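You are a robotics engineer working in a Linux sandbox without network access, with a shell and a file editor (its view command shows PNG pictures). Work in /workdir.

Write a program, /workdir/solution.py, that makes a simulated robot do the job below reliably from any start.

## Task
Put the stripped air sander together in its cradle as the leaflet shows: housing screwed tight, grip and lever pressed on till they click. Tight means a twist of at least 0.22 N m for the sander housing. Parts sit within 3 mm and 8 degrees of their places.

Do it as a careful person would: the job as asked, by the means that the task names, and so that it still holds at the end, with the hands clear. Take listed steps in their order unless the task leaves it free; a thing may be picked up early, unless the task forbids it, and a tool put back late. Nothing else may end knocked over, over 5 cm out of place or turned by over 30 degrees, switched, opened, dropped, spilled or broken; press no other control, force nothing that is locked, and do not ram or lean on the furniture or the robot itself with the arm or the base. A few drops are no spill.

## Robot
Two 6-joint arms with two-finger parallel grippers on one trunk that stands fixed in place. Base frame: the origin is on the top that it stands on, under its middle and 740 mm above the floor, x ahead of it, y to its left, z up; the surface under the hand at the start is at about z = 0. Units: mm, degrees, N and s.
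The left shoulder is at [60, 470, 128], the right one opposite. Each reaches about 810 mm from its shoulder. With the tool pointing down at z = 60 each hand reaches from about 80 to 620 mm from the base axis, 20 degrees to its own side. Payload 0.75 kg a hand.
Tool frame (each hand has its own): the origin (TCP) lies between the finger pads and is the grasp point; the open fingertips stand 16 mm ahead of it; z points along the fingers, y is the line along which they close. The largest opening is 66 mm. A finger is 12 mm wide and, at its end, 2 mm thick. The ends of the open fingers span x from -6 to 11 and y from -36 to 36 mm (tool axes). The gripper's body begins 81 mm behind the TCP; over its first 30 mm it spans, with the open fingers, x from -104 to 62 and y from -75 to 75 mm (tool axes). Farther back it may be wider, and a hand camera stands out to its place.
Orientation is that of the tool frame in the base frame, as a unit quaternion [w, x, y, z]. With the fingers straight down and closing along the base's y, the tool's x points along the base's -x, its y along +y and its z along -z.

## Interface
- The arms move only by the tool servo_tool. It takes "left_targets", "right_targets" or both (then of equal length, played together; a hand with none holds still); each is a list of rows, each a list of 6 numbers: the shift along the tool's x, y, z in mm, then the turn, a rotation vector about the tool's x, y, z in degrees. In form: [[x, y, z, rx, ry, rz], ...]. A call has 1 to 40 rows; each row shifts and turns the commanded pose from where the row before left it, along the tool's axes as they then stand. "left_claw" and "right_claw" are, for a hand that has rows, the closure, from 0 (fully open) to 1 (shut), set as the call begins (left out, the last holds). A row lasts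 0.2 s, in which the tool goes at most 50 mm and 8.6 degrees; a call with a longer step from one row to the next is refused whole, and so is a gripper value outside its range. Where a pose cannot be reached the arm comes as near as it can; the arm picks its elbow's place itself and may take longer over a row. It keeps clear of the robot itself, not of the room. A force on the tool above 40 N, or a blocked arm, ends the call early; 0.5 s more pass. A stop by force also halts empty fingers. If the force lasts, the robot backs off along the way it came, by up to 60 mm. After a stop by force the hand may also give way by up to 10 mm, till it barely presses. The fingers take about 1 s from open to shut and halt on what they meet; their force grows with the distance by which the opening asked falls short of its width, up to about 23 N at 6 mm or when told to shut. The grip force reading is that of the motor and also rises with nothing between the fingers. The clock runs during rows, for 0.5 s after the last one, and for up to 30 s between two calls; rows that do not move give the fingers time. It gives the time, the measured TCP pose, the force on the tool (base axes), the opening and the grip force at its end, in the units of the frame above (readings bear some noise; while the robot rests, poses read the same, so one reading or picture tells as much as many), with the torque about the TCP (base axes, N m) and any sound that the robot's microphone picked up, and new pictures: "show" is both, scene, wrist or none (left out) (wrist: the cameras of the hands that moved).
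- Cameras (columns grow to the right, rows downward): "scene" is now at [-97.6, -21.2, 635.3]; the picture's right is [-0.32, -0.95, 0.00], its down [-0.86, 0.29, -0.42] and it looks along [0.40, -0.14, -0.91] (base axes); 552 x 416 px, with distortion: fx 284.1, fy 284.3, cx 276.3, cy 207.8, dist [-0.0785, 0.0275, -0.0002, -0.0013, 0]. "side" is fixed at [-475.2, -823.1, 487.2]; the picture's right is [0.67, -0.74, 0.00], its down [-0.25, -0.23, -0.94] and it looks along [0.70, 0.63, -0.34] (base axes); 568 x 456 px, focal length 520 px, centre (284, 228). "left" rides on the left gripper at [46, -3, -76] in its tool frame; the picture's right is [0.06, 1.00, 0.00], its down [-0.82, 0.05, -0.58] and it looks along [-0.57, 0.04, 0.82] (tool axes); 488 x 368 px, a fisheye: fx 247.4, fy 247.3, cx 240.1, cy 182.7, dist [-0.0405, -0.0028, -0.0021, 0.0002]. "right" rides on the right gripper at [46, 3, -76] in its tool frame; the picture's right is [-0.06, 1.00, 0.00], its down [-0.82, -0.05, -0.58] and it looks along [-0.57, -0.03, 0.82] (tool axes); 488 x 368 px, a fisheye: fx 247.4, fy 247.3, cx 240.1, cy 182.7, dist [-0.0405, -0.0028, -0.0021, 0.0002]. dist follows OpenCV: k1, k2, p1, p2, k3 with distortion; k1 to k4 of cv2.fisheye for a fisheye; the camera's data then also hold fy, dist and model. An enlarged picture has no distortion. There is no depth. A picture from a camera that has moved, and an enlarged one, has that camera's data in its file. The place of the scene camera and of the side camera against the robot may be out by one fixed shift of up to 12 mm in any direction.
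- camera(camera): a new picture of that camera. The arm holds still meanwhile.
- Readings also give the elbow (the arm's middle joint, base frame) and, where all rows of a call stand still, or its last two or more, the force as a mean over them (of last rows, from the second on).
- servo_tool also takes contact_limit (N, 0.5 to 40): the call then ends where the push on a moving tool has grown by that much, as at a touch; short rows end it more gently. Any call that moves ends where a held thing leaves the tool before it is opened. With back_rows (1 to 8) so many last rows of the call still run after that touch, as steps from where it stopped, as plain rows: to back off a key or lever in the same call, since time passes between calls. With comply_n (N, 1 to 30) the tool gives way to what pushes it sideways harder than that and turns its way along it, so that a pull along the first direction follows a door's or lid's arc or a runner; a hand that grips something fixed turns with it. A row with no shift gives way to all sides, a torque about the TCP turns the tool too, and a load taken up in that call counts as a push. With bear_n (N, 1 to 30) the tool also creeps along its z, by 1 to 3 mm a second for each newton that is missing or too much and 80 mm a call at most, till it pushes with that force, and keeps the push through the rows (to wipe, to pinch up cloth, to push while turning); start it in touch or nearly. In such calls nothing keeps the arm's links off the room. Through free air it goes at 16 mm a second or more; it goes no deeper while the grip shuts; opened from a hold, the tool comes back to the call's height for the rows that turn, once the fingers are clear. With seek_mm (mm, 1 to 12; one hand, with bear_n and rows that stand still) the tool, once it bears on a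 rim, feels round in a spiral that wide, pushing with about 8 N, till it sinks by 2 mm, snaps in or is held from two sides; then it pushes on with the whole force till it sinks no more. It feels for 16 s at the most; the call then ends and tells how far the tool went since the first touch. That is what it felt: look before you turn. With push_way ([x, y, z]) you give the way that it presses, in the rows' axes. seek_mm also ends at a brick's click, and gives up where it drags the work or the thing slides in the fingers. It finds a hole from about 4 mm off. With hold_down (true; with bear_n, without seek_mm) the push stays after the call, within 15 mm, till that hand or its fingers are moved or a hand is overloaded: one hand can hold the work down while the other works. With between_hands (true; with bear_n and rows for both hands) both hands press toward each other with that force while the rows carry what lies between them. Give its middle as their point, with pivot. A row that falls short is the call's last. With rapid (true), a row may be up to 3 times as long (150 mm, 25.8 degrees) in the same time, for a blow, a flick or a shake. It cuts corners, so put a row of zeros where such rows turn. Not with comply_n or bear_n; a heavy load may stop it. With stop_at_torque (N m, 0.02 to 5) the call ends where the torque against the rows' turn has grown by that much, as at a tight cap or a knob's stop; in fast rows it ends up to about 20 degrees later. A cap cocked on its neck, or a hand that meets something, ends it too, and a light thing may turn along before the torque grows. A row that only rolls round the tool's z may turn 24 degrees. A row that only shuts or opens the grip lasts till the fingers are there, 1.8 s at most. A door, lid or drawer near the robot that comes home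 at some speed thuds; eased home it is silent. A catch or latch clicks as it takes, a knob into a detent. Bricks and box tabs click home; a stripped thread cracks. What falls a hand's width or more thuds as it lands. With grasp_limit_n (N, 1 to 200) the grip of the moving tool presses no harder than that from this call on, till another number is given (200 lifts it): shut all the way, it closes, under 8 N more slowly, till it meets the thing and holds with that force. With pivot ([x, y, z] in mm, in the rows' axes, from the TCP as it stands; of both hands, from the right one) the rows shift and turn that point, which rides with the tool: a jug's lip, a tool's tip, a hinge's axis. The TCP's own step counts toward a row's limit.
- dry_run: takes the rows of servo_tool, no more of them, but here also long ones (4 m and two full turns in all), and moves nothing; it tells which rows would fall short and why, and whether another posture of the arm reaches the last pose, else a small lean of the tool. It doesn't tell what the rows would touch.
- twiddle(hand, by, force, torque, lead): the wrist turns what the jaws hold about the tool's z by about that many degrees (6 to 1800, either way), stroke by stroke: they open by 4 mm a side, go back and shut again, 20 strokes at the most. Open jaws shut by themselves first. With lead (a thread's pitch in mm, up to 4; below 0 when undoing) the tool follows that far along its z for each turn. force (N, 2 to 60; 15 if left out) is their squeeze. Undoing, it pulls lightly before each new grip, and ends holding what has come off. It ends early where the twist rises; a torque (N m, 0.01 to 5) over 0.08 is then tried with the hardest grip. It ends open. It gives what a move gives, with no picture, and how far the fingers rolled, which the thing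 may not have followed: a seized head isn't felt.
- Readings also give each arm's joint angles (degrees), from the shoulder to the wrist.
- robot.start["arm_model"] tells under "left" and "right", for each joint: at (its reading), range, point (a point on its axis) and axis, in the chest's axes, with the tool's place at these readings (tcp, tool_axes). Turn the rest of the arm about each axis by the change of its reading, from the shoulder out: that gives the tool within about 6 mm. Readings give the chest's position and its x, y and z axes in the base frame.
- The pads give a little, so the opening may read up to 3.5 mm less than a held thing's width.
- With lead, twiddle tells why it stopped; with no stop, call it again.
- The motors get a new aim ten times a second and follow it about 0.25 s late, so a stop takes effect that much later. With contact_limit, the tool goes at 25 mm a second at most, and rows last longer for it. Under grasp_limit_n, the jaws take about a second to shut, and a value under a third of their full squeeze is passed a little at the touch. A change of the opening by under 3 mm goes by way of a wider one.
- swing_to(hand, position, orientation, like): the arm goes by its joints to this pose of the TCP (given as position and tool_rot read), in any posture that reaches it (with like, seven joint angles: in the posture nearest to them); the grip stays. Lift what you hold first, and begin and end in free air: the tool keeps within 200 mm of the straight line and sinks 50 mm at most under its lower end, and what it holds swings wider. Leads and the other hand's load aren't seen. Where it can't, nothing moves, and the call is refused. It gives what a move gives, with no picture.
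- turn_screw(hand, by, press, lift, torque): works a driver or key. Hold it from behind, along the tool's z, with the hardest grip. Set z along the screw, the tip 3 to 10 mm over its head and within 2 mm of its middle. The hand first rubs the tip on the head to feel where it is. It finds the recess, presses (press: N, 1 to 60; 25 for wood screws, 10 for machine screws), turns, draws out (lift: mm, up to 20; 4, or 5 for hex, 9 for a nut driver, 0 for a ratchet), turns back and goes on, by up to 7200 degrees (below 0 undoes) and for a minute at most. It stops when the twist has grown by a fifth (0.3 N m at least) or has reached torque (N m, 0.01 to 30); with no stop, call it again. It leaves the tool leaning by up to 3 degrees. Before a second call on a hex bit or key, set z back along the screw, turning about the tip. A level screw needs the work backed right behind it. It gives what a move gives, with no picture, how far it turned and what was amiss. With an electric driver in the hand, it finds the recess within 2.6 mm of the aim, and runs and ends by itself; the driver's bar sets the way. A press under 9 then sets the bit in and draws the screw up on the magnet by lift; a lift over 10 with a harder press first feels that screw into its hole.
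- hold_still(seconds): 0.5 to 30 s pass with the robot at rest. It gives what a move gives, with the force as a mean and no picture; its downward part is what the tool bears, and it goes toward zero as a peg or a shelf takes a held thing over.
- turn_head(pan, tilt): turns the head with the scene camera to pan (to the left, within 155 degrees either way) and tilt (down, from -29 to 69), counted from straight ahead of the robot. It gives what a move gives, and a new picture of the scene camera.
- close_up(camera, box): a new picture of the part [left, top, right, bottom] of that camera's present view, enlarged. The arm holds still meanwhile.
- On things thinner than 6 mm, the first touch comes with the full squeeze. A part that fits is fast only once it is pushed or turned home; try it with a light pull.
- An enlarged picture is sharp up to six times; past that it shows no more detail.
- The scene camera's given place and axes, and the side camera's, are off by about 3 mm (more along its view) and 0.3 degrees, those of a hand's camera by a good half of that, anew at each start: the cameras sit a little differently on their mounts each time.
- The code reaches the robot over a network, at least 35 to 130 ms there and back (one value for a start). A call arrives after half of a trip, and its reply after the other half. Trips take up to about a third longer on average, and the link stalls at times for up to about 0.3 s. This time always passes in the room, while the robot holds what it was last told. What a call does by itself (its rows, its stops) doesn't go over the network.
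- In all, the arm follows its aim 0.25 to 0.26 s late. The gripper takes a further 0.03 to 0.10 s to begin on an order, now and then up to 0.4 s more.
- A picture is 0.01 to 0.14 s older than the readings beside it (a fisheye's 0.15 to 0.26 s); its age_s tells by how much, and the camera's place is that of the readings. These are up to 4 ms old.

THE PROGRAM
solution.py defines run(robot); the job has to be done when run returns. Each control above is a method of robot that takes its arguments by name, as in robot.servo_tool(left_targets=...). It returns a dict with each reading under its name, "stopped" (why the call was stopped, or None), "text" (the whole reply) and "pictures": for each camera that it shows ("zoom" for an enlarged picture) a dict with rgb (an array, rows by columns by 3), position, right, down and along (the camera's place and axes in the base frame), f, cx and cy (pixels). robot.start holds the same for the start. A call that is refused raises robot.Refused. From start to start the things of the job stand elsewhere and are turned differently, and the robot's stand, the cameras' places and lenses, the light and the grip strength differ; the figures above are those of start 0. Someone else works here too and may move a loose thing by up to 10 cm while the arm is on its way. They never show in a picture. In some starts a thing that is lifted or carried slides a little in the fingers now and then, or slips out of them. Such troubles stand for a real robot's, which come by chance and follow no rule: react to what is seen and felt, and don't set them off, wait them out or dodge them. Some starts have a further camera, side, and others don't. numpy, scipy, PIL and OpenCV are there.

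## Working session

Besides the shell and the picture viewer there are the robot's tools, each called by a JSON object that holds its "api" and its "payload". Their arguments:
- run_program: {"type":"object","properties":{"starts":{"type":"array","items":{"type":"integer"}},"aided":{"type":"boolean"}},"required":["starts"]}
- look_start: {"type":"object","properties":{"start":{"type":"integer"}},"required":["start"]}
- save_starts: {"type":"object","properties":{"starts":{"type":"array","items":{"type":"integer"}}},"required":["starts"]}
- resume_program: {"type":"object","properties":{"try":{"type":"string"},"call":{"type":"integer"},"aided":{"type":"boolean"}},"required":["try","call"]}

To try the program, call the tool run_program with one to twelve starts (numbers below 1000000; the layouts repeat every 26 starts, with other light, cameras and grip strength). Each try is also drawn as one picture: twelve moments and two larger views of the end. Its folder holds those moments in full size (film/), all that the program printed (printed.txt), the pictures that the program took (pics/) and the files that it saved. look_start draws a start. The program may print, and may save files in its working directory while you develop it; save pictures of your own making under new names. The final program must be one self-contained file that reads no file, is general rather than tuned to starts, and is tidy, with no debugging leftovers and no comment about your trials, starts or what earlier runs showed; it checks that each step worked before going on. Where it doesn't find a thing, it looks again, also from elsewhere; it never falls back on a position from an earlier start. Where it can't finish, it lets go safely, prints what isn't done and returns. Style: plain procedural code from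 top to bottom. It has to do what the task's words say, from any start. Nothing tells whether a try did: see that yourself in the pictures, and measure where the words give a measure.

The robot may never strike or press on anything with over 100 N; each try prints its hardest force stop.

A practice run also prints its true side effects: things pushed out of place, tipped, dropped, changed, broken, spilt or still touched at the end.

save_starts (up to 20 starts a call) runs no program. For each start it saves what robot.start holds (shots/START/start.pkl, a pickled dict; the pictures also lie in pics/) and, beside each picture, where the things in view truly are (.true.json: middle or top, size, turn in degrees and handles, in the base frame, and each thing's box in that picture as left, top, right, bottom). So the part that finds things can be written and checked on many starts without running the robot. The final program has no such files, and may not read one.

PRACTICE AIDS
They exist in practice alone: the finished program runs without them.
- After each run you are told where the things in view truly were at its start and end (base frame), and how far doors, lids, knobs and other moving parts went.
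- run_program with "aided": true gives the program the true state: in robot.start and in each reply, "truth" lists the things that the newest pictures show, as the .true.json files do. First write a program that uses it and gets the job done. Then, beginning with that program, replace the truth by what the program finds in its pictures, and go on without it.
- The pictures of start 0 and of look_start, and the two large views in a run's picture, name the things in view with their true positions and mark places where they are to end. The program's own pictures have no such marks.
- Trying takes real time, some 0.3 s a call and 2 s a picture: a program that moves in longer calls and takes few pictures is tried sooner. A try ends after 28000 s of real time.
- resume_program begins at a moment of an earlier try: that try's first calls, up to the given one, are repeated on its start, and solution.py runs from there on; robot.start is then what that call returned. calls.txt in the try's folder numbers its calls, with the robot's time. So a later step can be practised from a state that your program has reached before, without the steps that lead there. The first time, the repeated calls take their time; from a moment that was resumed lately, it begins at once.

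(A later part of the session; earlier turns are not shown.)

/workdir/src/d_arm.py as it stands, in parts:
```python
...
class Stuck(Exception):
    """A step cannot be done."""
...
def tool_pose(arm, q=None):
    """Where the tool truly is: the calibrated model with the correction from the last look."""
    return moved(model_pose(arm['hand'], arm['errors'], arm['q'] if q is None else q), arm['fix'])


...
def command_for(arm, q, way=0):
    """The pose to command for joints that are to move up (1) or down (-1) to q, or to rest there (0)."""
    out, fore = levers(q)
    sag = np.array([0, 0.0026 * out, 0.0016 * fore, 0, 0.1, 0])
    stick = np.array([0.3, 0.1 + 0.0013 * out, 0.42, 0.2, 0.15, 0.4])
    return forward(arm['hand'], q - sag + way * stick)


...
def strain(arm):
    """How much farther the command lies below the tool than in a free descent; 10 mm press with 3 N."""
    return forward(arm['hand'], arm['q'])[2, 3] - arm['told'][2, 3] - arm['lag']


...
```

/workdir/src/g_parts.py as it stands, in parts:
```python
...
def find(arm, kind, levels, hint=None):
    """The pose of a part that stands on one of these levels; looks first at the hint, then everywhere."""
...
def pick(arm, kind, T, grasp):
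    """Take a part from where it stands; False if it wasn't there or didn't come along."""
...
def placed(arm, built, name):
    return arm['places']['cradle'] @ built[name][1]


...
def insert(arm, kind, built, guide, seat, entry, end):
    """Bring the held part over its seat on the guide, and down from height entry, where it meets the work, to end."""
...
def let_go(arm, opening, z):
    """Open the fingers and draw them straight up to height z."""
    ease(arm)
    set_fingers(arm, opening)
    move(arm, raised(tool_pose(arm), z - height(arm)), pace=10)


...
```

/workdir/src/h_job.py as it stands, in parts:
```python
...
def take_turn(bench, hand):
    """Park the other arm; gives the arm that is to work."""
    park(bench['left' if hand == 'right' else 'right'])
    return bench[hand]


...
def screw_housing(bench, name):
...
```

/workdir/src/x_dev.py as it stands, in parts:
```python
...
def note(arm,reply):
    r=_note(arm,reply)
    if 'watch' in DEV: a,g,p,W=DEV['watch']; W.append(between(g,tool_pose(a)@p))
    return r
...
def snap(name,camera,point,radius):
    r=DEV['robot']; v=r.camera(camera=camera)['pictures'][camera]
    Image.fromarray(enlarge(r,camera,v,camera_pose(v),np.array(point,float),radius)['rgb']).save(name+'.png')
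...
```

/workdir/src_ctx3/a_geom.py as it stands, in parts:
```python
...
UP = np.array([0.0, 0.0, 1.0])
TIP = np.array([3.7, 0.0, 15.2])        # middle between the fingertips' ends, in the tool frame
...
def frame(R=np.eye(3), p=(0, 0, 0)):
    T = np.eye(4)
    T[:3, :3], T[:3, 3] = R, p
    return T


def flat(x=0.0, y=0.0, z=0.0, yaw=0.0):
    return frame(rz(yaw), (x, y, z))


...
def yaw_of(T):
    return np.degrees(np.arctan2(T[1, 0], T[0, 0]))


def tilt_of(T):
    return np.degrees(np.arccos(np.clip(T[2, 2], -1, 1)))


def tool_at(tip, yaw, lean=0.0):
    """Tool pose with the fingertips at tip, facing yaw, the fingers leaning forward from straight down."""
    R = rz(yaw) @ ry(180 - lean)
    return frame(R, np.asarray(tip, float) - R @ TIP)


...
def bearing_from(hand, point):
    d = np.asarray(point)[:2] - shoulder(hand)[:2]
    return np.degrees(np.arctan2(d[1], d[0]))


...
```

```bash
cd /workdir && cat src/e_look.py src/f_survey.py
```

```text
# ---------------------------------------------------------------- looking and calibrating

CALIBRATED = (1.5, 1.5, 1.5, 0.3, 0.3, 0.3)
RIGID = (0, 0, 0, 0, 0, 0)


def enlarge(robot, camera, lens, T, middle, radius):
    """A close-up of a ball in the camera's view."""
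    height, width = lens['rgb'].shape[:2]
    pixels = project(lens, T, middle + apply(frame(T[:3, :3]), ring(radius, 0, n=12)))
    centre = (pixels.min(0) + pixels.max(0)) / 2
    half = np.clip(np.ptp(pixels, axis=0).max() / 2, 35, height / 2 - 1)
    centre = np.clip(centre, half, np.array([width, height]) - half)
    box = np.r_[centre - half, centre + half].astype(int).tolist()
    return robot.close_up(camera=camera, box=box)['pictures']['zoom']


def look(arm, *details):
    """A shot from the hand camera, with a close-up for each (point, radius)."""
    robot, hand = arm['robot'], arm['hand']
    T = tool_pose(arm) @ arm['mount']
    views = [robot.camera(camera=hand)['pictures'][hand]]
    views += [enlarge(robot, hand, arm['lens'], T, np.asarray(point, float), radius) for point, radius in details]
    return {'views': views, 'T': T, 'slack': np.array(CALIBRATED)}


def hand_in(arm, shot):
    return {'kind': 'hand', 'model': hand_model(arm['gap']), 'T': shot['T'] @ inv(arm['mount']), 'slack': np.zeros(6)}


def believe(arm, shot):
    """Correct the arm's model so that it agrees with the camera pose that a fit has found."""
    arm['fix'] = between(model_pose(arm['hand'], arm['errors'], arm['q']), shot['T'] @ inv(arm['mount']))


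def find_fingertips(arm):
    """The camera is not quite where it is said to be: measure it against the fingers."""
    shot = dict(look(arm, (apply(tool_pose(arm), TIP), 42)), slack=np.zeros(6))
    fingers = dict(hand_in(arm, shot), slack=np.array([4, 4, 4, 0, 0, 0.0]))
    fit(shot, [fingers], (4, 3, 2, 1, 0.5, 0.4, 0.4))
    if fingers['match'] > 0.6:
        arm['mount'] = inv(fingers['T']) @ shot['T']
    return fingers['match'] > 0.6


def viewpoint(point, yaw, lean, distance):
    """A tool pose from which the hand camera has a clear view of a point that far ahead."""
    R = rz(yaw) @ ry(180 - lean)
    return frame(R, np.asarray(point, float) - R @ [8 - 0.17 * distance, 0, distance])


def sight_board(arm, kinds, T, spread):
    """Where the camera is against a board that should lie within spread of T; None if it isn't seen."""
    shot = look(arm, (T[:3, 3], 135))
    screens = [hand_in(arm, shot)]
    for _, guess in scan(shot['views'][0], shot['T'], kinds, T[:2, 3], spread, 3, yaw_of(T) + np.arange(-9, 10, 1.5))[:2]:
        trial = dict(shot, T=T @ inv(guess) @ shot['T'], slack=np.array([25, 25, 12, 4, 4, 4.0]))
        screens = [hand_in(arm, trial)]
        things = [body(kind, T) for kind in kinds]
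        fit(trial, things, (10, 8, 6, 4, 3, 2, 1.2, 0.8, 0.8), screens)
        if things[0]['match'] > 0.7:
            return inv(T) @ trial['T']
    return None


def calibrate(arm, boards, sightings):
    """Find the joints' errors and the boards' places that explain all sightings (name, q, camera on board)."""
    names = sorted({name for name, _, _ in sightings})
    expected = np.r_[1, 1.5, 1.5, 2, 2, 2, 0.5, 0.5, 0.5, 0.5, 0.8, 0.2, 0.2, 0.2, [8, 8, 1] * len(names)]

    def placed(x):
        return {name: moved(boards[name], [dx, dy, 0, 0, 0, da]) for name, (dx, dy, da) in zip(names, x[14:].reshape(-1, 3))}

    def misses(x):
        places = placed(x)
        steps = [between(model_pose(arm['hand'], x[:14], q) @ arm['mount'] @ inv(seen), places[name])
                 for name, q, seen in sightings]
        return np.r_[(np.array(steps) / [0.5, 0.5, 0.5, 0.2, 0.2, 0.15]).ravel(), x / expected]

    result = least_squares(misses, np.zeros(len(expected)), loss='soft_l1', f_scale=2, max_nfev=30)
    arm['errors'], arm['fix'] = result.x[:14], np.zeros(6)
    return placed(result.x)


# ---------------------------------------------------------------- finding the way about

PARKED = {'left': tool_at([300, 440, 260], -8), 'right': tool_at([300, -470, 290], 0)}
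BOARDS = {'cradle': (['cradle', 'foot'], 360), 'tray': (['tray'], 180), 'holder': (['holder'], 180), 'rest': (['rest'], 180)}


def find_boards(robot):
    """The boards' places from the head camera, which turns to look again for any that it misses."""
    boards = {}
    for pan, tilt in ((-10, 62), (-35, 60), (25, 60)):
        view = robot.turn_head(pan=pan, tilt=tilt)['pictures']['scene']
        eye = camera_pose(view)
        for name, (kinds, period) in BOARDS.items():
            for _, rough in [] if name in boards else scan(view, eye, kinds, (250, -80), 480, 4, np.arange(0, period, 4))[:2]:
                zoom = enlarge(robot, 'scene', view, eye, rough[:3, 3], 150)
                board = body(name, scan(zoom, eye, kinds, rough[:2, 3], 12, 3, np.arange(0, period, 2))[0][1], (8, 8, 0, 0, 0, 3))
                fit({'views': [view], 'T': eye, 'slack': np.zeros(6)}, [board], (6, 4, 4))
                if board['match'] > 0.55:
                    boards[name] = board['T']
                    break
        if len(boards) == len(BOARDS):
            return boards
    raise Stuck('cannot see the ' + ', '.join(name for name in BOARDS if name not in boards))


def lean_to_reach(hand, point):
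    """How far the fingers must lean forward for the arm to work at a point, neither stretched nor cramped."""
    return float(np.interp(norm(point[:2] - shoulder(hand)[:2]), [115, 200, 525, 640], [-30, 0, 0, 30]))


def survey(arm, boards, views):
    """Calibrate an arm on views (board, turn, distance) of the boards; gives their places as this arm has them."""
    hand, sightings, places = arm['hand'], [], dict(boards)
    have_fingertips = False
    for name, roll, distance in views:
        middle = places[name][:3, 3]
        lean = lean_to_reach(hand, middle) * 1.2
        move(arm, viewpoint(middle, bearing_from(hand, middle) + roll, lean, distance), pace=36)
        have_fingertips = have_fingertips or find_fingertips(arm)
        seen = sight_board(arm, BOARDS[name][0], places[name], 60)
        if seen is not None:
            sightings.append((name, arm['q'], seen))
            places.update(calibrate(arm, boards, sightings))
    if len(sightings) < 3 or not have_fingertips:
        raise Stuck(f'the {hand} hand camera cannot make out the boards')
    arm['sightings'] = sightings
    return places
```

```bash
cd /workdir && cat src/g_parts.py
```

```text
# ---------------------------------------------------------------- finding and handling parts
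# A grasp is the tool's pose in the frame of a part; arm['held'] is the part's pose in the tool frame.

SLIPS = sorted(itertools.product((0, 4, -4), (0, 5, -5), (0, 12, -12)), key=np.count_nonzero)


def detail(thing):
    return apply(thing['T'], thing['model']['middle']), thing['model']['radius'] + 10


def loose(kind, T, sideways, up, tilt, twist):
    return body(kind, T, (sideways, sideways, up, tilt, tilt, twist * bool(MODELS[kind].get('period', 360))))


def surroundings(arm, shot):
    return [hand_in(arm, shot), *(body(name, T) for name, T in arm['places'].items())]


def has_pocket(shot, T):
    plate = body('upper plate', T)
    fit(shot, [plate], (1.0,))
    return plate['matches'][1] > 0.45


def confirm(arm, shot, kind, guess):
    """The pose of a part of this kind that a shot shows near a guess, or None."""
    part = loose(kind, guess, 3, 0.3, 0, 6)
    fit(shot, [part], (3, 2, 1.5, 1, 0.7), surroundings(arm, shot))
    if part['match'] > 0.6 and ('plate' not in kind or has_pocket(shot, part['T']) == (kind == 'upper plate')):
        return part['T']
    return None


def candidates(view, eye, kind, middle, levels):
    """Scores and poses of what looks like a part of this kind, on any of these levels near middle."""
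    yaws = np.arange(0, MODELS[kind]['period'] or 1, 6)
    return [found for z in levels for found in scan(view, eye, [kind], middle, 135, 1.5, yaws, z)[:3] if found[0] > 0.3]


def look_down(arm, point):
    hand = arm['hand']
    view = viewpoint(point, bearing_from(hand, point), lean_to_reach(hand, point), 185)
    move(arm, raised(tool_pose(arm), 10), view, pace=40, opening=66)
    return dict(look(arm, (point, 135)), slack=np.zeros(6))


def park(arm):
    if norm(tool_pose(arm)[:3, 3] - PARKED[arm['hand']][:3, 3]) > 40:
        move(arm, raised(tool_pose(arm), max(10, 200 - height(arm))), PARKED[arm['hand']], pace=40)


def likely_places(arm, kind, levels):
    """Look over the whole table with the head camera; gives places that may hold the part, best first."""
    robot, found = arm['robot'], []
    park(arm)
    view = robot.turn_head(pan=-10, tilt=62)['pictures']['scene']
    eye = camera_pose(view)
    for x, y in itertools.product((110, 350), (-500, -260, -20, 220)):
        zoom = enlarge(robot, 'scene', view, eye, np.array([x, y, 20.0]), 165)
        found += candidates(zoom, eye, kind, (x, y), levels)
    places = []
    for _, T in sorted(found, key=lambda pair: -pair[0]):
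        if all(norm(T[:3, 3] - place) > 70 for place in places):
            places.append(T[:3, 3])
    return places[:4]


def find(arm, kind, levels, hint=None):
    """The pose of a part that stands on one of these levels; looks first at the hint, then everywhere."""
    for places in ([] if hint is None else [hint]), None:
        for place in likely_places(arm, kind, levels) if places is None else places:
            shot = look_down(arm, np.r_[place[:2], levels[0] + 10])
            for z in levels:
                for _, guess in candidates(shot['views'][-1], shot['T'], kind, place, [z]):
                    if (T := confirm(arm, shot, kind, guess)) is not None:
                        return T
    raise Stuck(f'cannot find the {kind}')


def find_vane(arm):
    """Of the vanes in the holder, the one that is farthest from the shoulder."""
    places = arm['places']
    shot = look_down(arm, places['holder'][:3, 3])
    for _, guess in scan(shot['views'][0], shot['T'], ['holder'], places['holder'][:2, 3], 130, 3, np.arange(0, 180, 3))[:2]:
        holder = loose('holder', guess, 5, 0, 0, 3)
        fit(shot, [holder], (5, 3, 2, 1, 0.8), [hand_in(arm, shot)])
        if holder['match'] > 0.7:
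            places['holder'] = holder['T']
            break
    stands = [places['holder'] @ flat(x, 0, 10) for x in range(-64, 65, 32)]
    for stand in sorted(stands, key=lambda T: -norm(T[:3, 3] - shoulder(arm['hand']))):
        T = confirm(arm, shot, 'vane', stand)
        if T is not None:
            return T
    raise Stuck('cannot find a vane')


def measure(arm, kind, T):
    """Where a part that should be near T truly is; None if it isn't there."""
    part = loose(kind, T, 4, 0.5, 1, 4) if kind == 'vane' else loose(kind, T, 4, 2, 0, 5)
    shot = dict(look(arm, detail(part)), slack=np.zeros(6))
    fit(shot, [part], (4, 3, 2, 1, 0.6, 0.4, 0.4), surroundings(arm, shot))
    return part['T'] if part['match'] > 0.5 else None


def facing(kind, T, yaw):
    """Of the poses in which a part looks the same as in T, the one turned nearest to yaw."""
    period = MODELS[kind]['period']
    return T @ flat(yaw=yaw - yaw_of(T) - (wrap(yaw - yaw_of(T), period) if period else 0))


def pick(arm, kind, T, grasp):
    """Take a part from where it stands; False if it wasn't there or didn't come along."""
    shape = MODELS[kind]
    clear = shape['height'] - apply(grasp, TIP)[2] + 10
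    over = raised(T @ grasp, clear + 5)
    move(arm, raised(over, 30), over, pace=40, opening=shape['width'] + 12)
    T = measure(arm, kind, T)
    if T is None:
        return False
    tips = T @ grasp @ FINGERTIPS
    settle(arm, raised(tips, clear), within=1.0)
    if lower(arm, tips[2, 3]):
        ease(arm)
        set_fingers(arm, 0)
        arm['held'] = inv(tool_pose(arm)) @ T
    move(arm, raised(tool_pose(arm), 55), pace=10)
    print('   gap', arm['gap'])
    return -4.5 < arm['gap'] - shape['width'] < 1.5


def sight_work(arm, built, guide, part):
    """Take a shot of the work and of a part at it, and correct the arm's model by the cradle.

    Gives the shot, what may hide the part in it, and the measured pose of the guide, a part of the work.
    """
    cradle = body('cradle', arm['places']['cradle'])
    work = {name: body(kind, cradle['T'] @ T) for name, (kind, T) in built.items()}
    for name in {'foot', guide}:
        work[name]['slack'] = np.array([1, 1, 0, 0, 0, 0.7] if name == 'foot' else [1, 1, 1, 0, 0, 4.0])
    marks = [cradle, *(thing for thing in work.values() if thing['slack'].any())]
    shot = look(arm, (cradle['T'][:3, 3] + 30 * UP, 110), detail(part))
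    fit(shot, marks, (4, 3, 2, 1, 0.6, 0.5), [hand_in(arm, shot), part, *(t for t in work.values() if not t['slack'].any())])
    if cradle['match'] > 0.5:
        believe(arm, shot)
    for name in {'foot', guide}:
        if work[name]['match'] > 0.5:
            built[name] = (built[name][0], inv(cradle['T']) @ work[name]['T'])
    shot = dict(shot, T=tool_pose(arm) @ arm['mount'], slack=np.zeros(6))
    return shot, [hand_in(arm, shot), *work.values()]


def placed(arm, built, name):
    return arm['places']['cradle'] @ built[name][1]


def check_held(arm, kind, built, guide):
    """Measure where the tool is against the work, and how the part sits in the fingers; False if it isn't there."""
    shot, screens = sight_work(arm, built, guide, body(kind, tool_pose(arm) @ arm['held']))
    fingers = dict(screens[0], model=hand_model(arm['gap'] + 2))
    best = {'match': 0.5}
    for dx, dz, tilt in SLIPS:
        slip = FINGERTIPS @ frame(ry(tilt), (dx, 0, dz)) @ inv(FINGERTIPS)
        part = loose(kind, tool_pose(arm) @ slip @ arm['held'], 2, 1.5, 3, 3)
        fit(shot, [part], (3, 2, 1, 0.6, 0.4, 0.4), [fingers])
        best = max(best, part, key=lambda thing: thing['match'])
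        if best['match'] > 0.7:
            break
    if 'T' in best:
        arm['held'] = inv(tool_pose(arm)) @ best['T']
    print('   held', arm['held'][:3, 3], arm['held'][1, :3])
    return 'T' in best


def inspect(arm, kind, built, guide, seat):
    """Where a part that was put at seat (on the guide) has come to rest; None if it isn't seen there."""
    part = loose(kind, placed(arm, built, guide) @ seat, 1, 3, 2, 5)
    shot, screens = sight_work(arm, built, guide, part)
    fit(shot, [part], (3, 2, 1, 0.6, 0.4, 0.4), screens)
    return part['T'] if part['match'] > 0.5 else None


def feed(arm, z):
    """Lower the held part to about height z, wiggling it where it catches."""
    for push, radius in ((4, 3), (7, 5), (10, 0)):
        if lower(arm, z, arm['held'], push, 3.5) or height(arm, arm['held']) < z + 2.5:
            return True
        if radius:
            wiggle(arm, radius)
    return False


def insert(arm, kind, built, guide, seat, entry, end):
    """Bring the held part over its seat on the guide, and down from height entry, where it meets the work, to end."""
    def hovering(clear):
        T = placed(arm, built, guide) @ seat
        return raised(T, entry + clear - T[2, 3])

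    high = hovering(15) @ inv(arm['held'])
    move(arm, raised(tool_pose(arm), max(0, high[2, 3] - 10 - tool_pose(arm)[2, 3])), raised(high, 15), high)
    for _ in range(3):
        if not check_held(arm, kind, built, guide):
            raise Stuck(f'lost the {kind}')
        settle(arm, hovering(4), arm['held'])
        if feed(arm, end):
            return
        ease(arm)
        move(arm, raised(tool_pose(arm), 18 + entry - height(arm, arm['held'])), pace=10)
    raise Stuck(f'the {kind} does not go in')


def let_go(arm, opening, z):
    """Open the fingers and draw them straight up to height z."""
    ease(arm)
    set_fingers(arm, opening)
    move(arm, raised(tool_pose(arm), z - height(arm)), pace=10)


def clear_of(floor, grasp):
    """The least height of a part at which the fingers that hold it stay clear of a floor."""
    return floor + 1.5 - apply(grasp, TIP)[2] + 5 * abs(grasp[2, 0])
```

```bash
cd /workdir && cat src/h_job.py src/x_dev.py build.py p.sh lib.py sh.py
```

```text
# ---------------------------------------------------------------- the job
# Heights are those over the table.  bench['built'] holds the kind and the pose on the cradle of each part of the work.

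def prepare(robot):
    left, right = new_arm(robot, 'left'), new_arm(robot, 'right')
    for arm in (left, right):
        swing(arm, PARKED[arm['hand']])
    boards = find_boards(robot)
    right['places'] = survey(right, boards, [('rest', 0, 190), ('holder', 0, 170), ('cradle', 100, 170),
                                             ('cradle', 0, 200), ('cradle', -100, 170)])
    move(right, PARKED['right'], pace=40)
    left['places'] = survey(left, boards, [('tray', -60, 170), ('cradle', 0, 200), ('cradle', 20, 150), ('tray', 0, 210)])
    return {'robot': robot, 'left': left, 'right': right, 'built': {'foot': ('foot', np.eye(4))}}


def take_turn(bench, hand):
    """Park the other arm; gives the arm that is to work."""
    park(bench['left' if hand == 'right' else 'right'])
    return bench[hand]


def stack_part(bench, name, kind, z, entry, depth, floor):
    """Take a motor part from the tray, depth below its top, and put it on the foot with its bottom at z."""
    arm, built = take_turn(bench, 'left'), bench['built']
    seat = flat(z=z)
    T = placed(arm, built, 'foot') @ seat
    tip = T[:3, 3] + (MODELS[kind]['height'] - depth) * UP
    grasp = inv(T) @ tool_at(tip, bearing_from('left', tip), lean_to_reach('left', tip))
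    for _ in range(3):
        if pick(arm, kind, facing(kind, find(arm, kind, (18, 12, 0), arm['places']['tray'][:3, 3]), yaw_of(T) + 15), grasp):
            break
    else:
        raise Stuck(f'cannot pick up the {kind}')
    insert(arm, kind, built, 'foot', seat, entry, max(z + 0.5, clear_of(floor, grasp)))
    let_go(arm, MODELS[kind]['width'] + 8, 125)
    T = inspect(arm, kind, built, 'foot', seat)
    print(kind, None if T is None else between(placed(arm, built, 'foot') @ seat, T))
    built[name] = (kind, built['foot'][1] @ seat if T is None else inv(arm['places']['cradle']) @ T)


def fit_vane(bench, name, number):
    arm, built = take_turn(bench, 'right'), bench['built']
    rotor = placed(arm, built, 'rotor')
    ahead = bearing_from('right', rotor[:3, 3])
    options = []
    for angle in SLOTS:
        way = 1 if abs(wrap(yaw_of(rotor) + angle - ahead)) < 144 else -1
        options.append((abs(wrap(yaw_of(rotor) + angle + 90 * (1 - way) - ahead)), angle, way))
    _, angle, way = sorted(options)[number]
    seat = flat(yaw=angle) @ flat(12.1 if np.cos(np.radians(angle)) > 0.5 else 12.5, yaw=90 * (1 - way))
    T = find_vane(arm)
    T = facing('vane', T, bearing_from('right', T[:3, 3]))
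    lean = 10 if way < 0 else min(-10, lean_to_reach('right', T[:3, 3]))
    grasp = tool_at([2 * way, 0, 15.5], 0, lean)
    if not pick(arm, 'vane', T, grasp):
        raise Stuck('cannot pick up the vane')
    insert(arm, 'vane', built, 'rotor', seat, 79, clear_of(79.5, grasp))
    let_go(arm, 8, 115)
    T = inspect(arm, 'vane', built, 'rotor', seat)
    print(name, None if T is None else between(placed(arm, built, 'rotor') @ seat, T))
    built[name] = ('vane', built['rotor'][1] @ seat)


def screw_housing(bench, name):
    arm, built = take_turn(bench, 'right'), bench['built']
    T = find(arm, 'housing', (0,))
    grasp = frame(tool_at([0, 0, 0], 90 - yaw_of(T))[:3, :3], (0, 0, 64 - 14 + TIP[2]))
    if not pick(arm, 'housing', T, grasp):
        raise Stuck('cannot pick up the housing')
    foot = placed(arm, built, 'foot')
    seat = flat(z=40, yaw=bearing_from('right', foot[:3, 3]) - 90 + yaw_of(T) - yaw_of(foot))
    insert(arm, 'housing', built, 'foot', seat, 93, 47)
    built[name] = ('housing', built['foot'][1] @ seat)


def turn_housing(bench, name):
    arm, built = take_turn(bench, 'right'), bench['built']
    for _ in range(4):
        reply = note(arm, arm['robot'].twiddle(hand='right', by=720, force=20, torque=0.35, lead=1.5))
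        print(tool_pose(arm)[:3, 3], tilt_of(tool_pose(arm)), yaw_of(tool_pose(arm)), reply['text'])


STEPS = [
    ('lower bearing', stack_part, 'bearing', 44, 94, 4, 48),
    ('lower plate', stack_part, 'lower plate', 48, 94, 9, 48),
    ('cylinder', stack_part, 'cylinder', 57, 86, 14, 57),
    ('rotor', stack_part, 'rotor', 57, 94, 6, 79),
    *((f'vane {number + 1}', fit_vane, number) for number in range(5)),
    ('upper plate', stack_part, 'upper plate', 79, 94, 8, 79),
    ('upper bearing', stack_part, 'bearing', 84, 94, 4, 88),
    ('housing', screw_housing),
    ('housing turned', turn_housing),
]


def run(robot):
    bench = prepare(robot)
    for name, step, *details in STEPS:
        step(bench, name, *details)
import pickle, time, base64, zlib
from PIL import Image
np.set_printoptions(precision=2,suppress=True,linewidth=200)
DEV=dict(n=0,calls=0,log=[],t=0,tag='')
_fit=fit
def slim(shot): return dict(shot,views=[{k:v for k,v in w.items() if isinstance(k,str)} for w in shot['views']])
def bare(t): return {k:v for k,v in t.items() if k!='model'}
def fit(shot,things,reaches,screens=()):
    before=dict(shot=slim(shot),things=[bare(t) for t in things],reaches=reaches,screens=[bare(t) for t in screens],tag=DEV['tag'],gap=DEV.get('gap'),call=DEV['calls'])
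    _fit(shot,things,reaches,screens)
    DEV['n']+=1; name=f"f{DEV['n']:03d}_{things[-1]['kind'].replace(' ','')}"
    before['after']=dict(T=shot['T'],things=[bare(t) for t in things]); pickle.dump(before,open(name+'.pkl','wb'))
    print(f"   [{name} c{DEV['calls']}]",between(before['shot']['T'],shot['T']) if shot['slack'].any() else '',*[f"{t['kind']} m{t['match']:.2f}/{t['seen']} {between(b['T'],t['T']) if t['slack'].any() else ''}" for t,b in zip(things,before['things'])])
_hand_model=hand_model
def hand_model(gap): DEV['gap']=gap; return _hand_model(gap)
_settle=settle
def settle(arm,goal,point=FINGERTIPS,*a,**k):
    c=DEV['calls']; DEV['watch']=(arm,goal,point,[]); ok=_settle(arm,goal,point,*a,**k); W=DEV.pop('watch')[3]
    print(f"   settle c{DEV['calls']} {ok}",*[w[:3].round(1) for w in W],W[-1][3:].round(1)); DEV['goal']=goal; return ok
_note=note
def note(arm,reply):
    r=_note(arm,reply)
    if 'watch' in DEV: a,g,p,W=DEV['watch']; W.append(between(g,tool_pose(a)@p))
    return r
_lower=lower
def lower(arm,z,point=FINGERTIPS,*a,**k):
    g=DEV.get('goal',tool_pose(arm)@point); g=raised(g,z-g[2,3]); DEV['watch']=(arm,g,point,[]); ok=_lower(arm,z,point,*a,**k); W=DEV.pop('watch')[3]
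    print(f"   lower to {z:.1f} c{DEV['calls']} {ok}",*[w[:3].round(1) for w in W],W[-1][3:].round(1) if W else '','F',DEV['last'].get(arm['hand']+'_force')); return ok
class Spy:
    def __init__(s,r): s.r=r; s.start=r.start; s.Refused=r.Refused
    def __getattr__(s,name):
        def call(**kw):
            DEV['calls']+=1; r=getattr(s.r,name)(**kw); DEV['t']=r.get('time_s',DEV['t'])
            if 'time_s' in r and 'left_force' in r: DEV['last']=r
            if 'truth' in r: DEV['truth']=r['truth']
            extra=[l for l in r['text'].split('\n') if not l.startswith(('time_s','left_','right_','chest','head pan','taken','left joints allow','right joints allow'))]
            if extra and name not in('camera','close_up'): print(f"   <{name} c{DEV['calls']}>",*extra,sep=' | ')
            return r
        return call
def snap(name,camera,point,radius):
    r=DEV['robot']; v=r.camera(camera=camera)['pictures'][camera]
    Image.fromarray(enlarge(r,camera,v,camera_pose(v),np.array(point,float),radius)['rgb']).save(name+'.png')
def keep(bench,k):
    def strip(a): return {x:(dict(y,rgb=y['rgb']*0) if x=='lens' else y) for x,y in a.items() if x!='robot'}
    pickle.dump((k,DEV['calls'],{x:(strip(y) if x in SIDE else y) for x,y in bench.items() if x!='robot'}),open(f'state_{k}.pkl','wb')); print(f"== step {k} at call {DEV['calls']} t {DEV['t']}")
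def wrap_step(k,f):
    def g(bench,*a):
        keep(bench,k); return f(bench,*a)
    return g
STEPS=[(s[0],wrap_step(k,s[1]),*s[2:]) for k,s in enumerate(STEPS)]
_prepare=prepare
def prepare(robot):
    global STEPS
    if RESUME is None: bench=_prepare(robot); k=0
    else:
        k,DEV['calls'],bench=pickle.loads(zlib.decompress(base64.b64decode(RESUME))); bench['robot']=robot; DEV['last']=robot.start
        for h in SIDE: bench[h]['robot']=robot
    STEPS[:]=[s for i,s in enumerate(STEPS) if i>=k and (ONLY is None or i in ONLY)]; return bench
_run=run
def run(robot):
    t0=time.time(); DEV['robot']=Spy(robot)
    try: _run(DEV['robot'])
    except Exception as e:
        import traceback; tb=traceback.extract_tb(e.__traceback__); print('FAILED',repr(e),[(f.name,f.lineno) for f in tb[2:]])
    print('real time',round(time.time()-t0),'calls',DEV['calls'])
    print('~'*1300)
"""python3 build.py [job.py ...] [final] [state.pkl] [only=1,2,3]"""
import sys,glob,base64,zlib,pickle
args=sys.argv[1:]; final='final' in args; extra=[a for a in args if a.endswith('.py')]
s=''.join(open(f).read() for f in sorted(glob.glob('src/[a-h]_*.py'))+extra)
if not final:
    st=[a for a in args if a.endswith('.pkl')]; only=[a[5:] for a in args if a.startswith('only=')]
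    s+='\nRESUME='+(repr(base64.b64encode(zlib.compress(open(st[0],'rb').read()))) if st else 'None')+'\nONLY='+(f'[{only[0]}]' if only else 'None')+'\n'+open('src/x_dev.py').read()
    if st: print('resume at call',pickle.load(open(st[0],'rb'))[1])
open('solution.py','w').write(s); compile(s,'solution.py','exec'); print(len(s.split('\n')),'lines')
#!/bin/bash
# p.sh run start [from-step] : compact print
grep -v '^$\|^~~' runs/$1_start$2/printed.txt | sed -n "/== step ${3:-0} /,\$p" | cut -c1-${4:-230}
"""dev: load the sources (without the job) for offline tests"""
import glob,pickle,json,time,sys
from PIL import Image
from mont import mont
for f in sorted(glob.glob("/workdir/src/[a-h]_*.py")): exec(compile(open(f).read(),f,'exec'))
exec(open('/workdir/src/x_draw.py').read())
np.set_printoptions(precision=2,suppress=True,linewidth=200)
def load(f):
    d=pickle.load(open(f,'rb'))
    def dress(t): return dict(t,model=hand_model(d['gap']) if t['kind']=='hand' else MODELS[t['kind']])
    d['things']=[dress(t) for t in d['things']]; d['screens']=[dress(t) for t in d['screens']]; d['after']['things']=[dress(t) for t in d['after']['things']]; return d
def shown(f,which=-1,refit=False,scale=1):
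    d=load(f)
    if refit: fit(d['shot'],d['things'],d['reaches'],d['screens']); sh,th=d['shot'],d['things']
    else: sh,th=dict(d['shot'],T=d['after']['T']),d['after']['things']
    im=overlay(sh,th,d['screens'],which if which<len(sh['views']) else -1,scale,d['reaches'][-1]); cv2.putText(im,f[5:-4].replace('_start','/')+f" {th[-1]['match']:.2f}",(3,14),0,.5,(255,255,255),1,cv2.LINE_AA); return im
"""python3 sh.py cols scale which files... -> tmp/a.png"""
from lib import *
a=sys.argv[1:]; refit='refit' in a; mont([shown(f,int(a[2]),refit) for f in a[3:] if f!='refit'],'tmp/a.png',int(a[0]),float(a[1]))
```

```bash
cd /workdir && cat src/x_draw.py && ls runs/025_start5 | head -30 && cat start0/pics/000_scene.true.json 2>/dev/null | head -c 5000; ls shots
```

```text
def overlay(shot, things, screens=(), which=-1, scale=1, reach=.7):
    view=shot['views'][which]; im=cv2.resize(view['rgb'],None,fx=scale,fy=scale,interpolation=cv2.INTER_CUBIC)
    for t in things:
        P,Tn,col,_=visible_edges(t,shot['T'][:3,3],[*things,*screens])
        if len(P)<3: continue
        miss,rate,sc,inside,good=find_edges(view,shot['T'],P,Tn,col,reach); ok=good&(abs(miss)<2.2*(.06+.35/sc))
        for u,i,o in zip(project(view,shot['T'],P),inside,ok):
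            if i: cv2.circle(im,tuple(int(x) for x in ((u+.5)*scale-.5)*16),14,(0,255,0) if o else (255,0,255),-1,cv2.LINE_AA,4)
    return im
calls.txt
f001_cradle.pkl
f002_tray.pkl
f003_holder.pkl
f004_rest.pkl
f005_hand.pkl
f006_rest.pkl
f007_holder.pkl
f008_foot.pkl
f009_foot.pkl
f010_foot.pkl
f011_hand.pkl
f012_tray.pkl
f013_foot.pkl
f014_foot.pkl
f015_tray.pkl
f016_bearing.pkl
f017_bearing.pkl
f018_foot.pkl
f019_bearing.pkl
f020_foot.pkl
f021_bearing.pkl
f022_lowerplate.pkl
f023_upperplate.pkl
f024_lowerplate.pkl
f025_foot.pkl
f026_lowerplate.pkl
f027_foot.pkl
f028_lowerplate.pkl
f029_cylinder.pkl
0
1
10
11
12
2
3
4
5
6
7
8
9
```

View /workdir/start0/pics/000_scene.png

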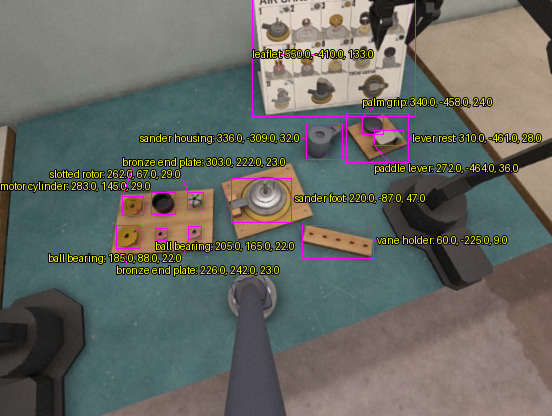

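```bash
cd /workdir && ls tmp pics | head -80; ./p.sh 025 5 10 260 | head -60; ls runs/025_start5/ | grep -v pkl; cat shots/0/pics/*scene*.true.json | head -c 4000
```

```text
pics:

tmp:
F.pkl
F2.pkl
S.pkl
VLH.pkl
a.png
b.png
o.txt
== step 10 at call 430 t 558.1
   [f097_bearing c433]  bearing m0.99/101 [ 0.58 -0.74 -0.02  0.    0.    0.  ]
   [f098_bearing c436]  bearing m0.96/101 [ 0.69  1.04 -0.08  0.    0.    0.  ]
   settle c437 True [-0.2  0.5  3.3] [-0.   0.  -0.2]
   lower to 21.9 c440 True [0.2 0.3 9.2] [0.4 0.4 1.1] [ 0.2  0.2 -0.2] [ 0.1 -0.1  0.2] F [1.1, 0.1, 1.9]
   gap 26.5
   [f099_foot c447] [ 0.06 -0.04 -0.2   0.01 -0.04 -0.02] cradle m1.00/82  foot m0.84/151 [ 0.02 -0.1   0.    0.    0.   -0.03]
   [f100_bearing c447]  bearing m0.96/101 [ 0.55  0.4  -0.17  0.17 -0.23  0.  ]
   held [ 3.38 -0.1  18.81] [-0.24  0.97  0.  ]
   settle c449 True [-0.7 -0.6  3. ] [ 0.2 -0.   1.6] [-0. -0. -0.]
   lower to 87.0 c453 True [0.3 0.3 8. ] [-0.2  0.6  4.8] [0.1 0.2 0.6] [-0.   0.2  0.2] [-0.  -0.   0.2] F [0.8, -2.2, 2.2]
   [f101_foot c459] [-0.07 -0.25  0.24  0.    0.1  -0.04] cradle m1.00/104  foot m0.88/161 [ 0.01 -0.17  0.    0.    0.    0.01]
   [f102_bearing c459]  bearing m0.98/101 [ 0.01 -0.37  1.46  4.09 -3.85  0.03]
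bearing [ 0.01 -0.2   1.46  4.09 -3.85  0.02]
== step 11 at call 459 t 594.8
   [f103_housing c472]  housing m0.81/417 [ 0.97  0.16 -0.25  0.    0.   -3.12]
   [f104_housing c475]  housing m0.02/362 [-2.23 -0.96 -0.45  0.    0.   -0.  ]
FAILED Stuck('cannot pick up the housing') [('g', 1173), ('screw_housing', 1092)]
real time 987 calls 475
calls.txt
film
film.png
pics
printed.txt
solution.py
{"time_s": 0.0, "things": [{"name": "ball bearing", "centre": [185.0, 88.0, 22.0], "size": [28.0, 28.0, 8.0], "yaw": -105.0, "tilt": 0, "foot_top_z": [18.0, 26.0], "box": [188, 226, 201, 239]}, {"name": "ball bearing", "centre": [205.0, 165.0, 22.0], "size": [28.0, 28.0, 8.0], "yaw": -105.0, "tilt": 0, "foot_top_z": [18.0, 26.0], "box": [155, 228, 167, 240]}, {"name": "bronze end plate", "centre": [226.0, 242.0, 23.0], "size": [50.0, 50.0, 9.0], "yaw": -75.0, "tilt": 180, "foot_top_z": [18.0, 27.0], "box": [116, 225, 139, 248]}, {"name": "motor cylinder", "centre": [283.0, 145.0, 29.0], "size": [50.0, 50.0, 22.0], "yaw": -80.0, "tilt": 0, "foot_top_z": [18.0, 40.0], "box": [151, 192, 175, 214]}, {"name": "slotted rotor", "centre": [262.0, 67.0, 29.0], "size": [32.0, 32.0, 22.0], "yaw": -95.0, "tilt": 0, "foot_top_z": [18.0, 40.0], "box": [187, 192, 203, 209]}, {"name": "bronze end plate", "centre": [303.0, 222.0, 23.0], "size": [50.0, 50.0, 9.0], "yaw": -145.0, "tilt": 0, "foot_top_z": [18.0, 27.0], "box": [122, 196, 143, 215]}, {"name": "rotor vane", "centre": [94.0, -171.0, 21.0], "size": [9.0, 3.0, 21.0], "yaw": -122.0, "tilt": 0, "foot_top_z": [10.0, 31.0]}, {"name": "sander housing", "centre": [336.0, -309.0, 32.0], "size": [116.0, 60.0, 64.0], "yaw": -68.0, "tilt": 0, "foot_top_z": [0.0, 64.0], "box": [306, 123, 342, 159]}, {"name": "palm grip", "centre": [340.0, -458.0, 24.0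], "size": [58.0, 58.0, 19.0], "yaw": -84.0, "tilt": 0, "foot_top_z": [14.0, 33.0], "box": [362, 116, 383, 134]}, {"name": "paddle lever", "centre": [272.0, -464.0, 36.0], "size": [88.0, 38.0, 48.0], "yaw": -84.0, "tilt": 0, "foot_top_z": [13.0, 60.0], "box": [374, 130, 403, 145]}, {"name": "lever rest", "centre": [310.0, -461.0, 28.0], "size": [130.0, 120.0, 55.0], "yaw": -84.0, "tilt": 0, "foot_top_z": [0.0, 55.0], "box": [346, 113, 408, 162]}, {"name": "leaflet", "centre": [550.0, -410.0, 133.0], "size": [420.0, 193.0, 265.0], "yaw": -100.0, "tilt": 0, "foot_top_z": [0.0, 265.0], "box": [252, -8, 415, 116]}, {"name": "sander foot", "centre": [220.0, -87.0, 47.0], "size": [151.0, 126.0, 94.0], "yaw": -90.0, "tilt": 0, "foot_top_z": [0.0, 94.0], "box": [231, 178, 291, 222]}, {"name": "vane holder", "centre": [60.0, -225.0, 9.0], "size": [160.0, 40.0, 17.0], "yaw": -122.0, "tilt": 0, "foot_top_z": [0.0, 17.0], "box": [302, 225, 373, 258]}]}
```

```bash
cd /workdir && for r in 001 002 003; do ls runs/${r}_start*/ runs/${r}_start*/pics | head -50; done
```

```text
runs/001_start0/:
calls.txt
film
film.png
foot.png
hous.png
leaf.png
leaf_side.png
pics
printed.txt
s2.png
solution.py
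tray.png
vanes.png

runs/001_start0/pics:
000_left.json
000_left.png
000_right.json
000_right.png
000_scene.json
000_scene.png
000_side.json
000_side.png
001_zoom.json
001_zoom.png
002_zoom.json
002_zoom.png
003_zoom.json
003_zoom.png
004_zoom.json
004_zoom.png
005_scene.json
005_scene.png
006_zoom.json
006_zoom.png
007_zoom.json
007_zoom.png
runs/003_start0/:
calls.txt
film
film.png
pics
printed.txt
solution.py

runs/003_start0/pics:
000_left.json
000_left.png
000_right.json
000_right.png
000_scene.json
000_scene.png
000_side.json
000_side.pngls: cannot access 'runs/002_start*/': No such file or directory
ls: cannot access 'runs/002_start*/pics': No such file or directory
```

View /workdir/runs/001_start0/leaf.png

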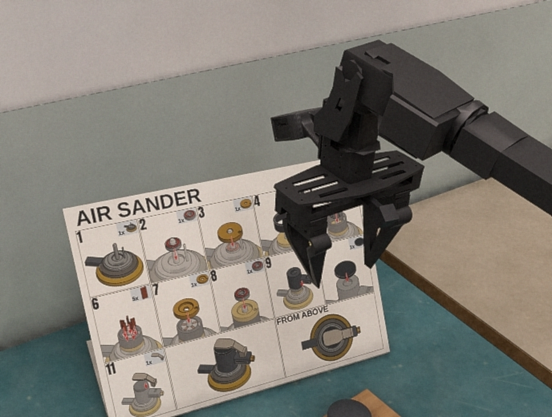

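View /workdir/runs/001_start0/hous.png

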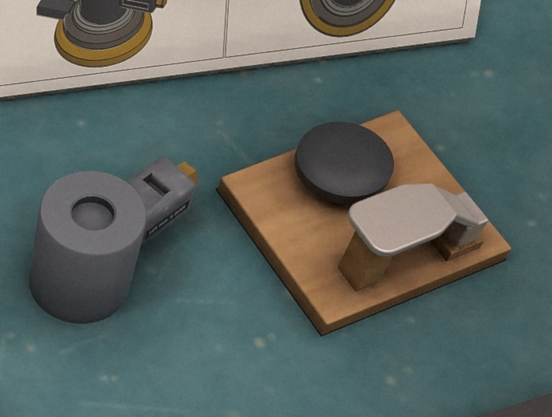

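```bash
cd /workdir && cp -r src src_ctx4 && python3 - <<'E'
import re
s=open('src/h_job.py').read()
a=s.index('def screw_housing'); b=s.index('STEPS = [')
s=s[:a]+'''def screw_housing(bench, name):
    arm, built = take_turn(bench, 'right'), bench['built']
    hint = None
    for _ in range(3):
        T = find(arm, 'housing', (0,), hint)
        hint = T[:3, 3]
        grasp = frame(tool_at([0, 0, 0], 90 - yaw_of(T))[:3, :3], (0, 0, 64 - 14 + TIP[2]))
        if pick(arm, 'housing', T, grasp):
            break
    else:
        raise Stuck('cannot pick up the housing')
    foot = placed(arm, built, 'foot')
    seat = flat(z=40, yaw=bearing_from('right', foot[:3, 3]) - 90 + yaw_of(T) - yaw_of(foot))
    insert(arm, 'housing', built, 'foot', seat, 93, 42)
    print('held at', (tool_pose(arm) @ arm['held'])[:3, 3], yaw_of(tool_pose(arm) @ arm['held']), 'strain', strain(arm))
    built[name] = ('housing', built['foot'][1] @ seat)


def turn_housing(bench, name):
    arm, built = take_turn(bench, 'right'), bench['built']
    foot = placed(arm, built, 'foot')
    snap('h0', 'scene', foot[:3, 3] + 60 * UP, 120)
    for k in range(3):
        reply = note(arm, arm['robot'].twiddle(hand='right', by=720, force=20, torque=0.35, lead=1.5))
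        print(tool_pose(arm)[:3, 3], tilt_of(tool_pose(arm)), yaw_of(tool_pose(arm)), reply['right_moment'], arm['gap'], reply['time_s'])
        snap(f'h{k + 1}', 'scene', foot[:3, 3] + 60 * UP, 120)
        if 'twist' in reply['text'] or 'torque' in reply['text']:
            break
    arm['told'] = command_for(arm, arm['q'])
    let_go(arm, 66, 140)


'''+s[b:]
open('src/h_job.py','w').write(s)
s=open('src/x_dev.py').read()
s=s.replace("print('~'*1300)","print(' '*1400)")
open('src/x_dev.py','w').write(s)
E
python3 build.py only=11,12
```

```text
1205 lines
```

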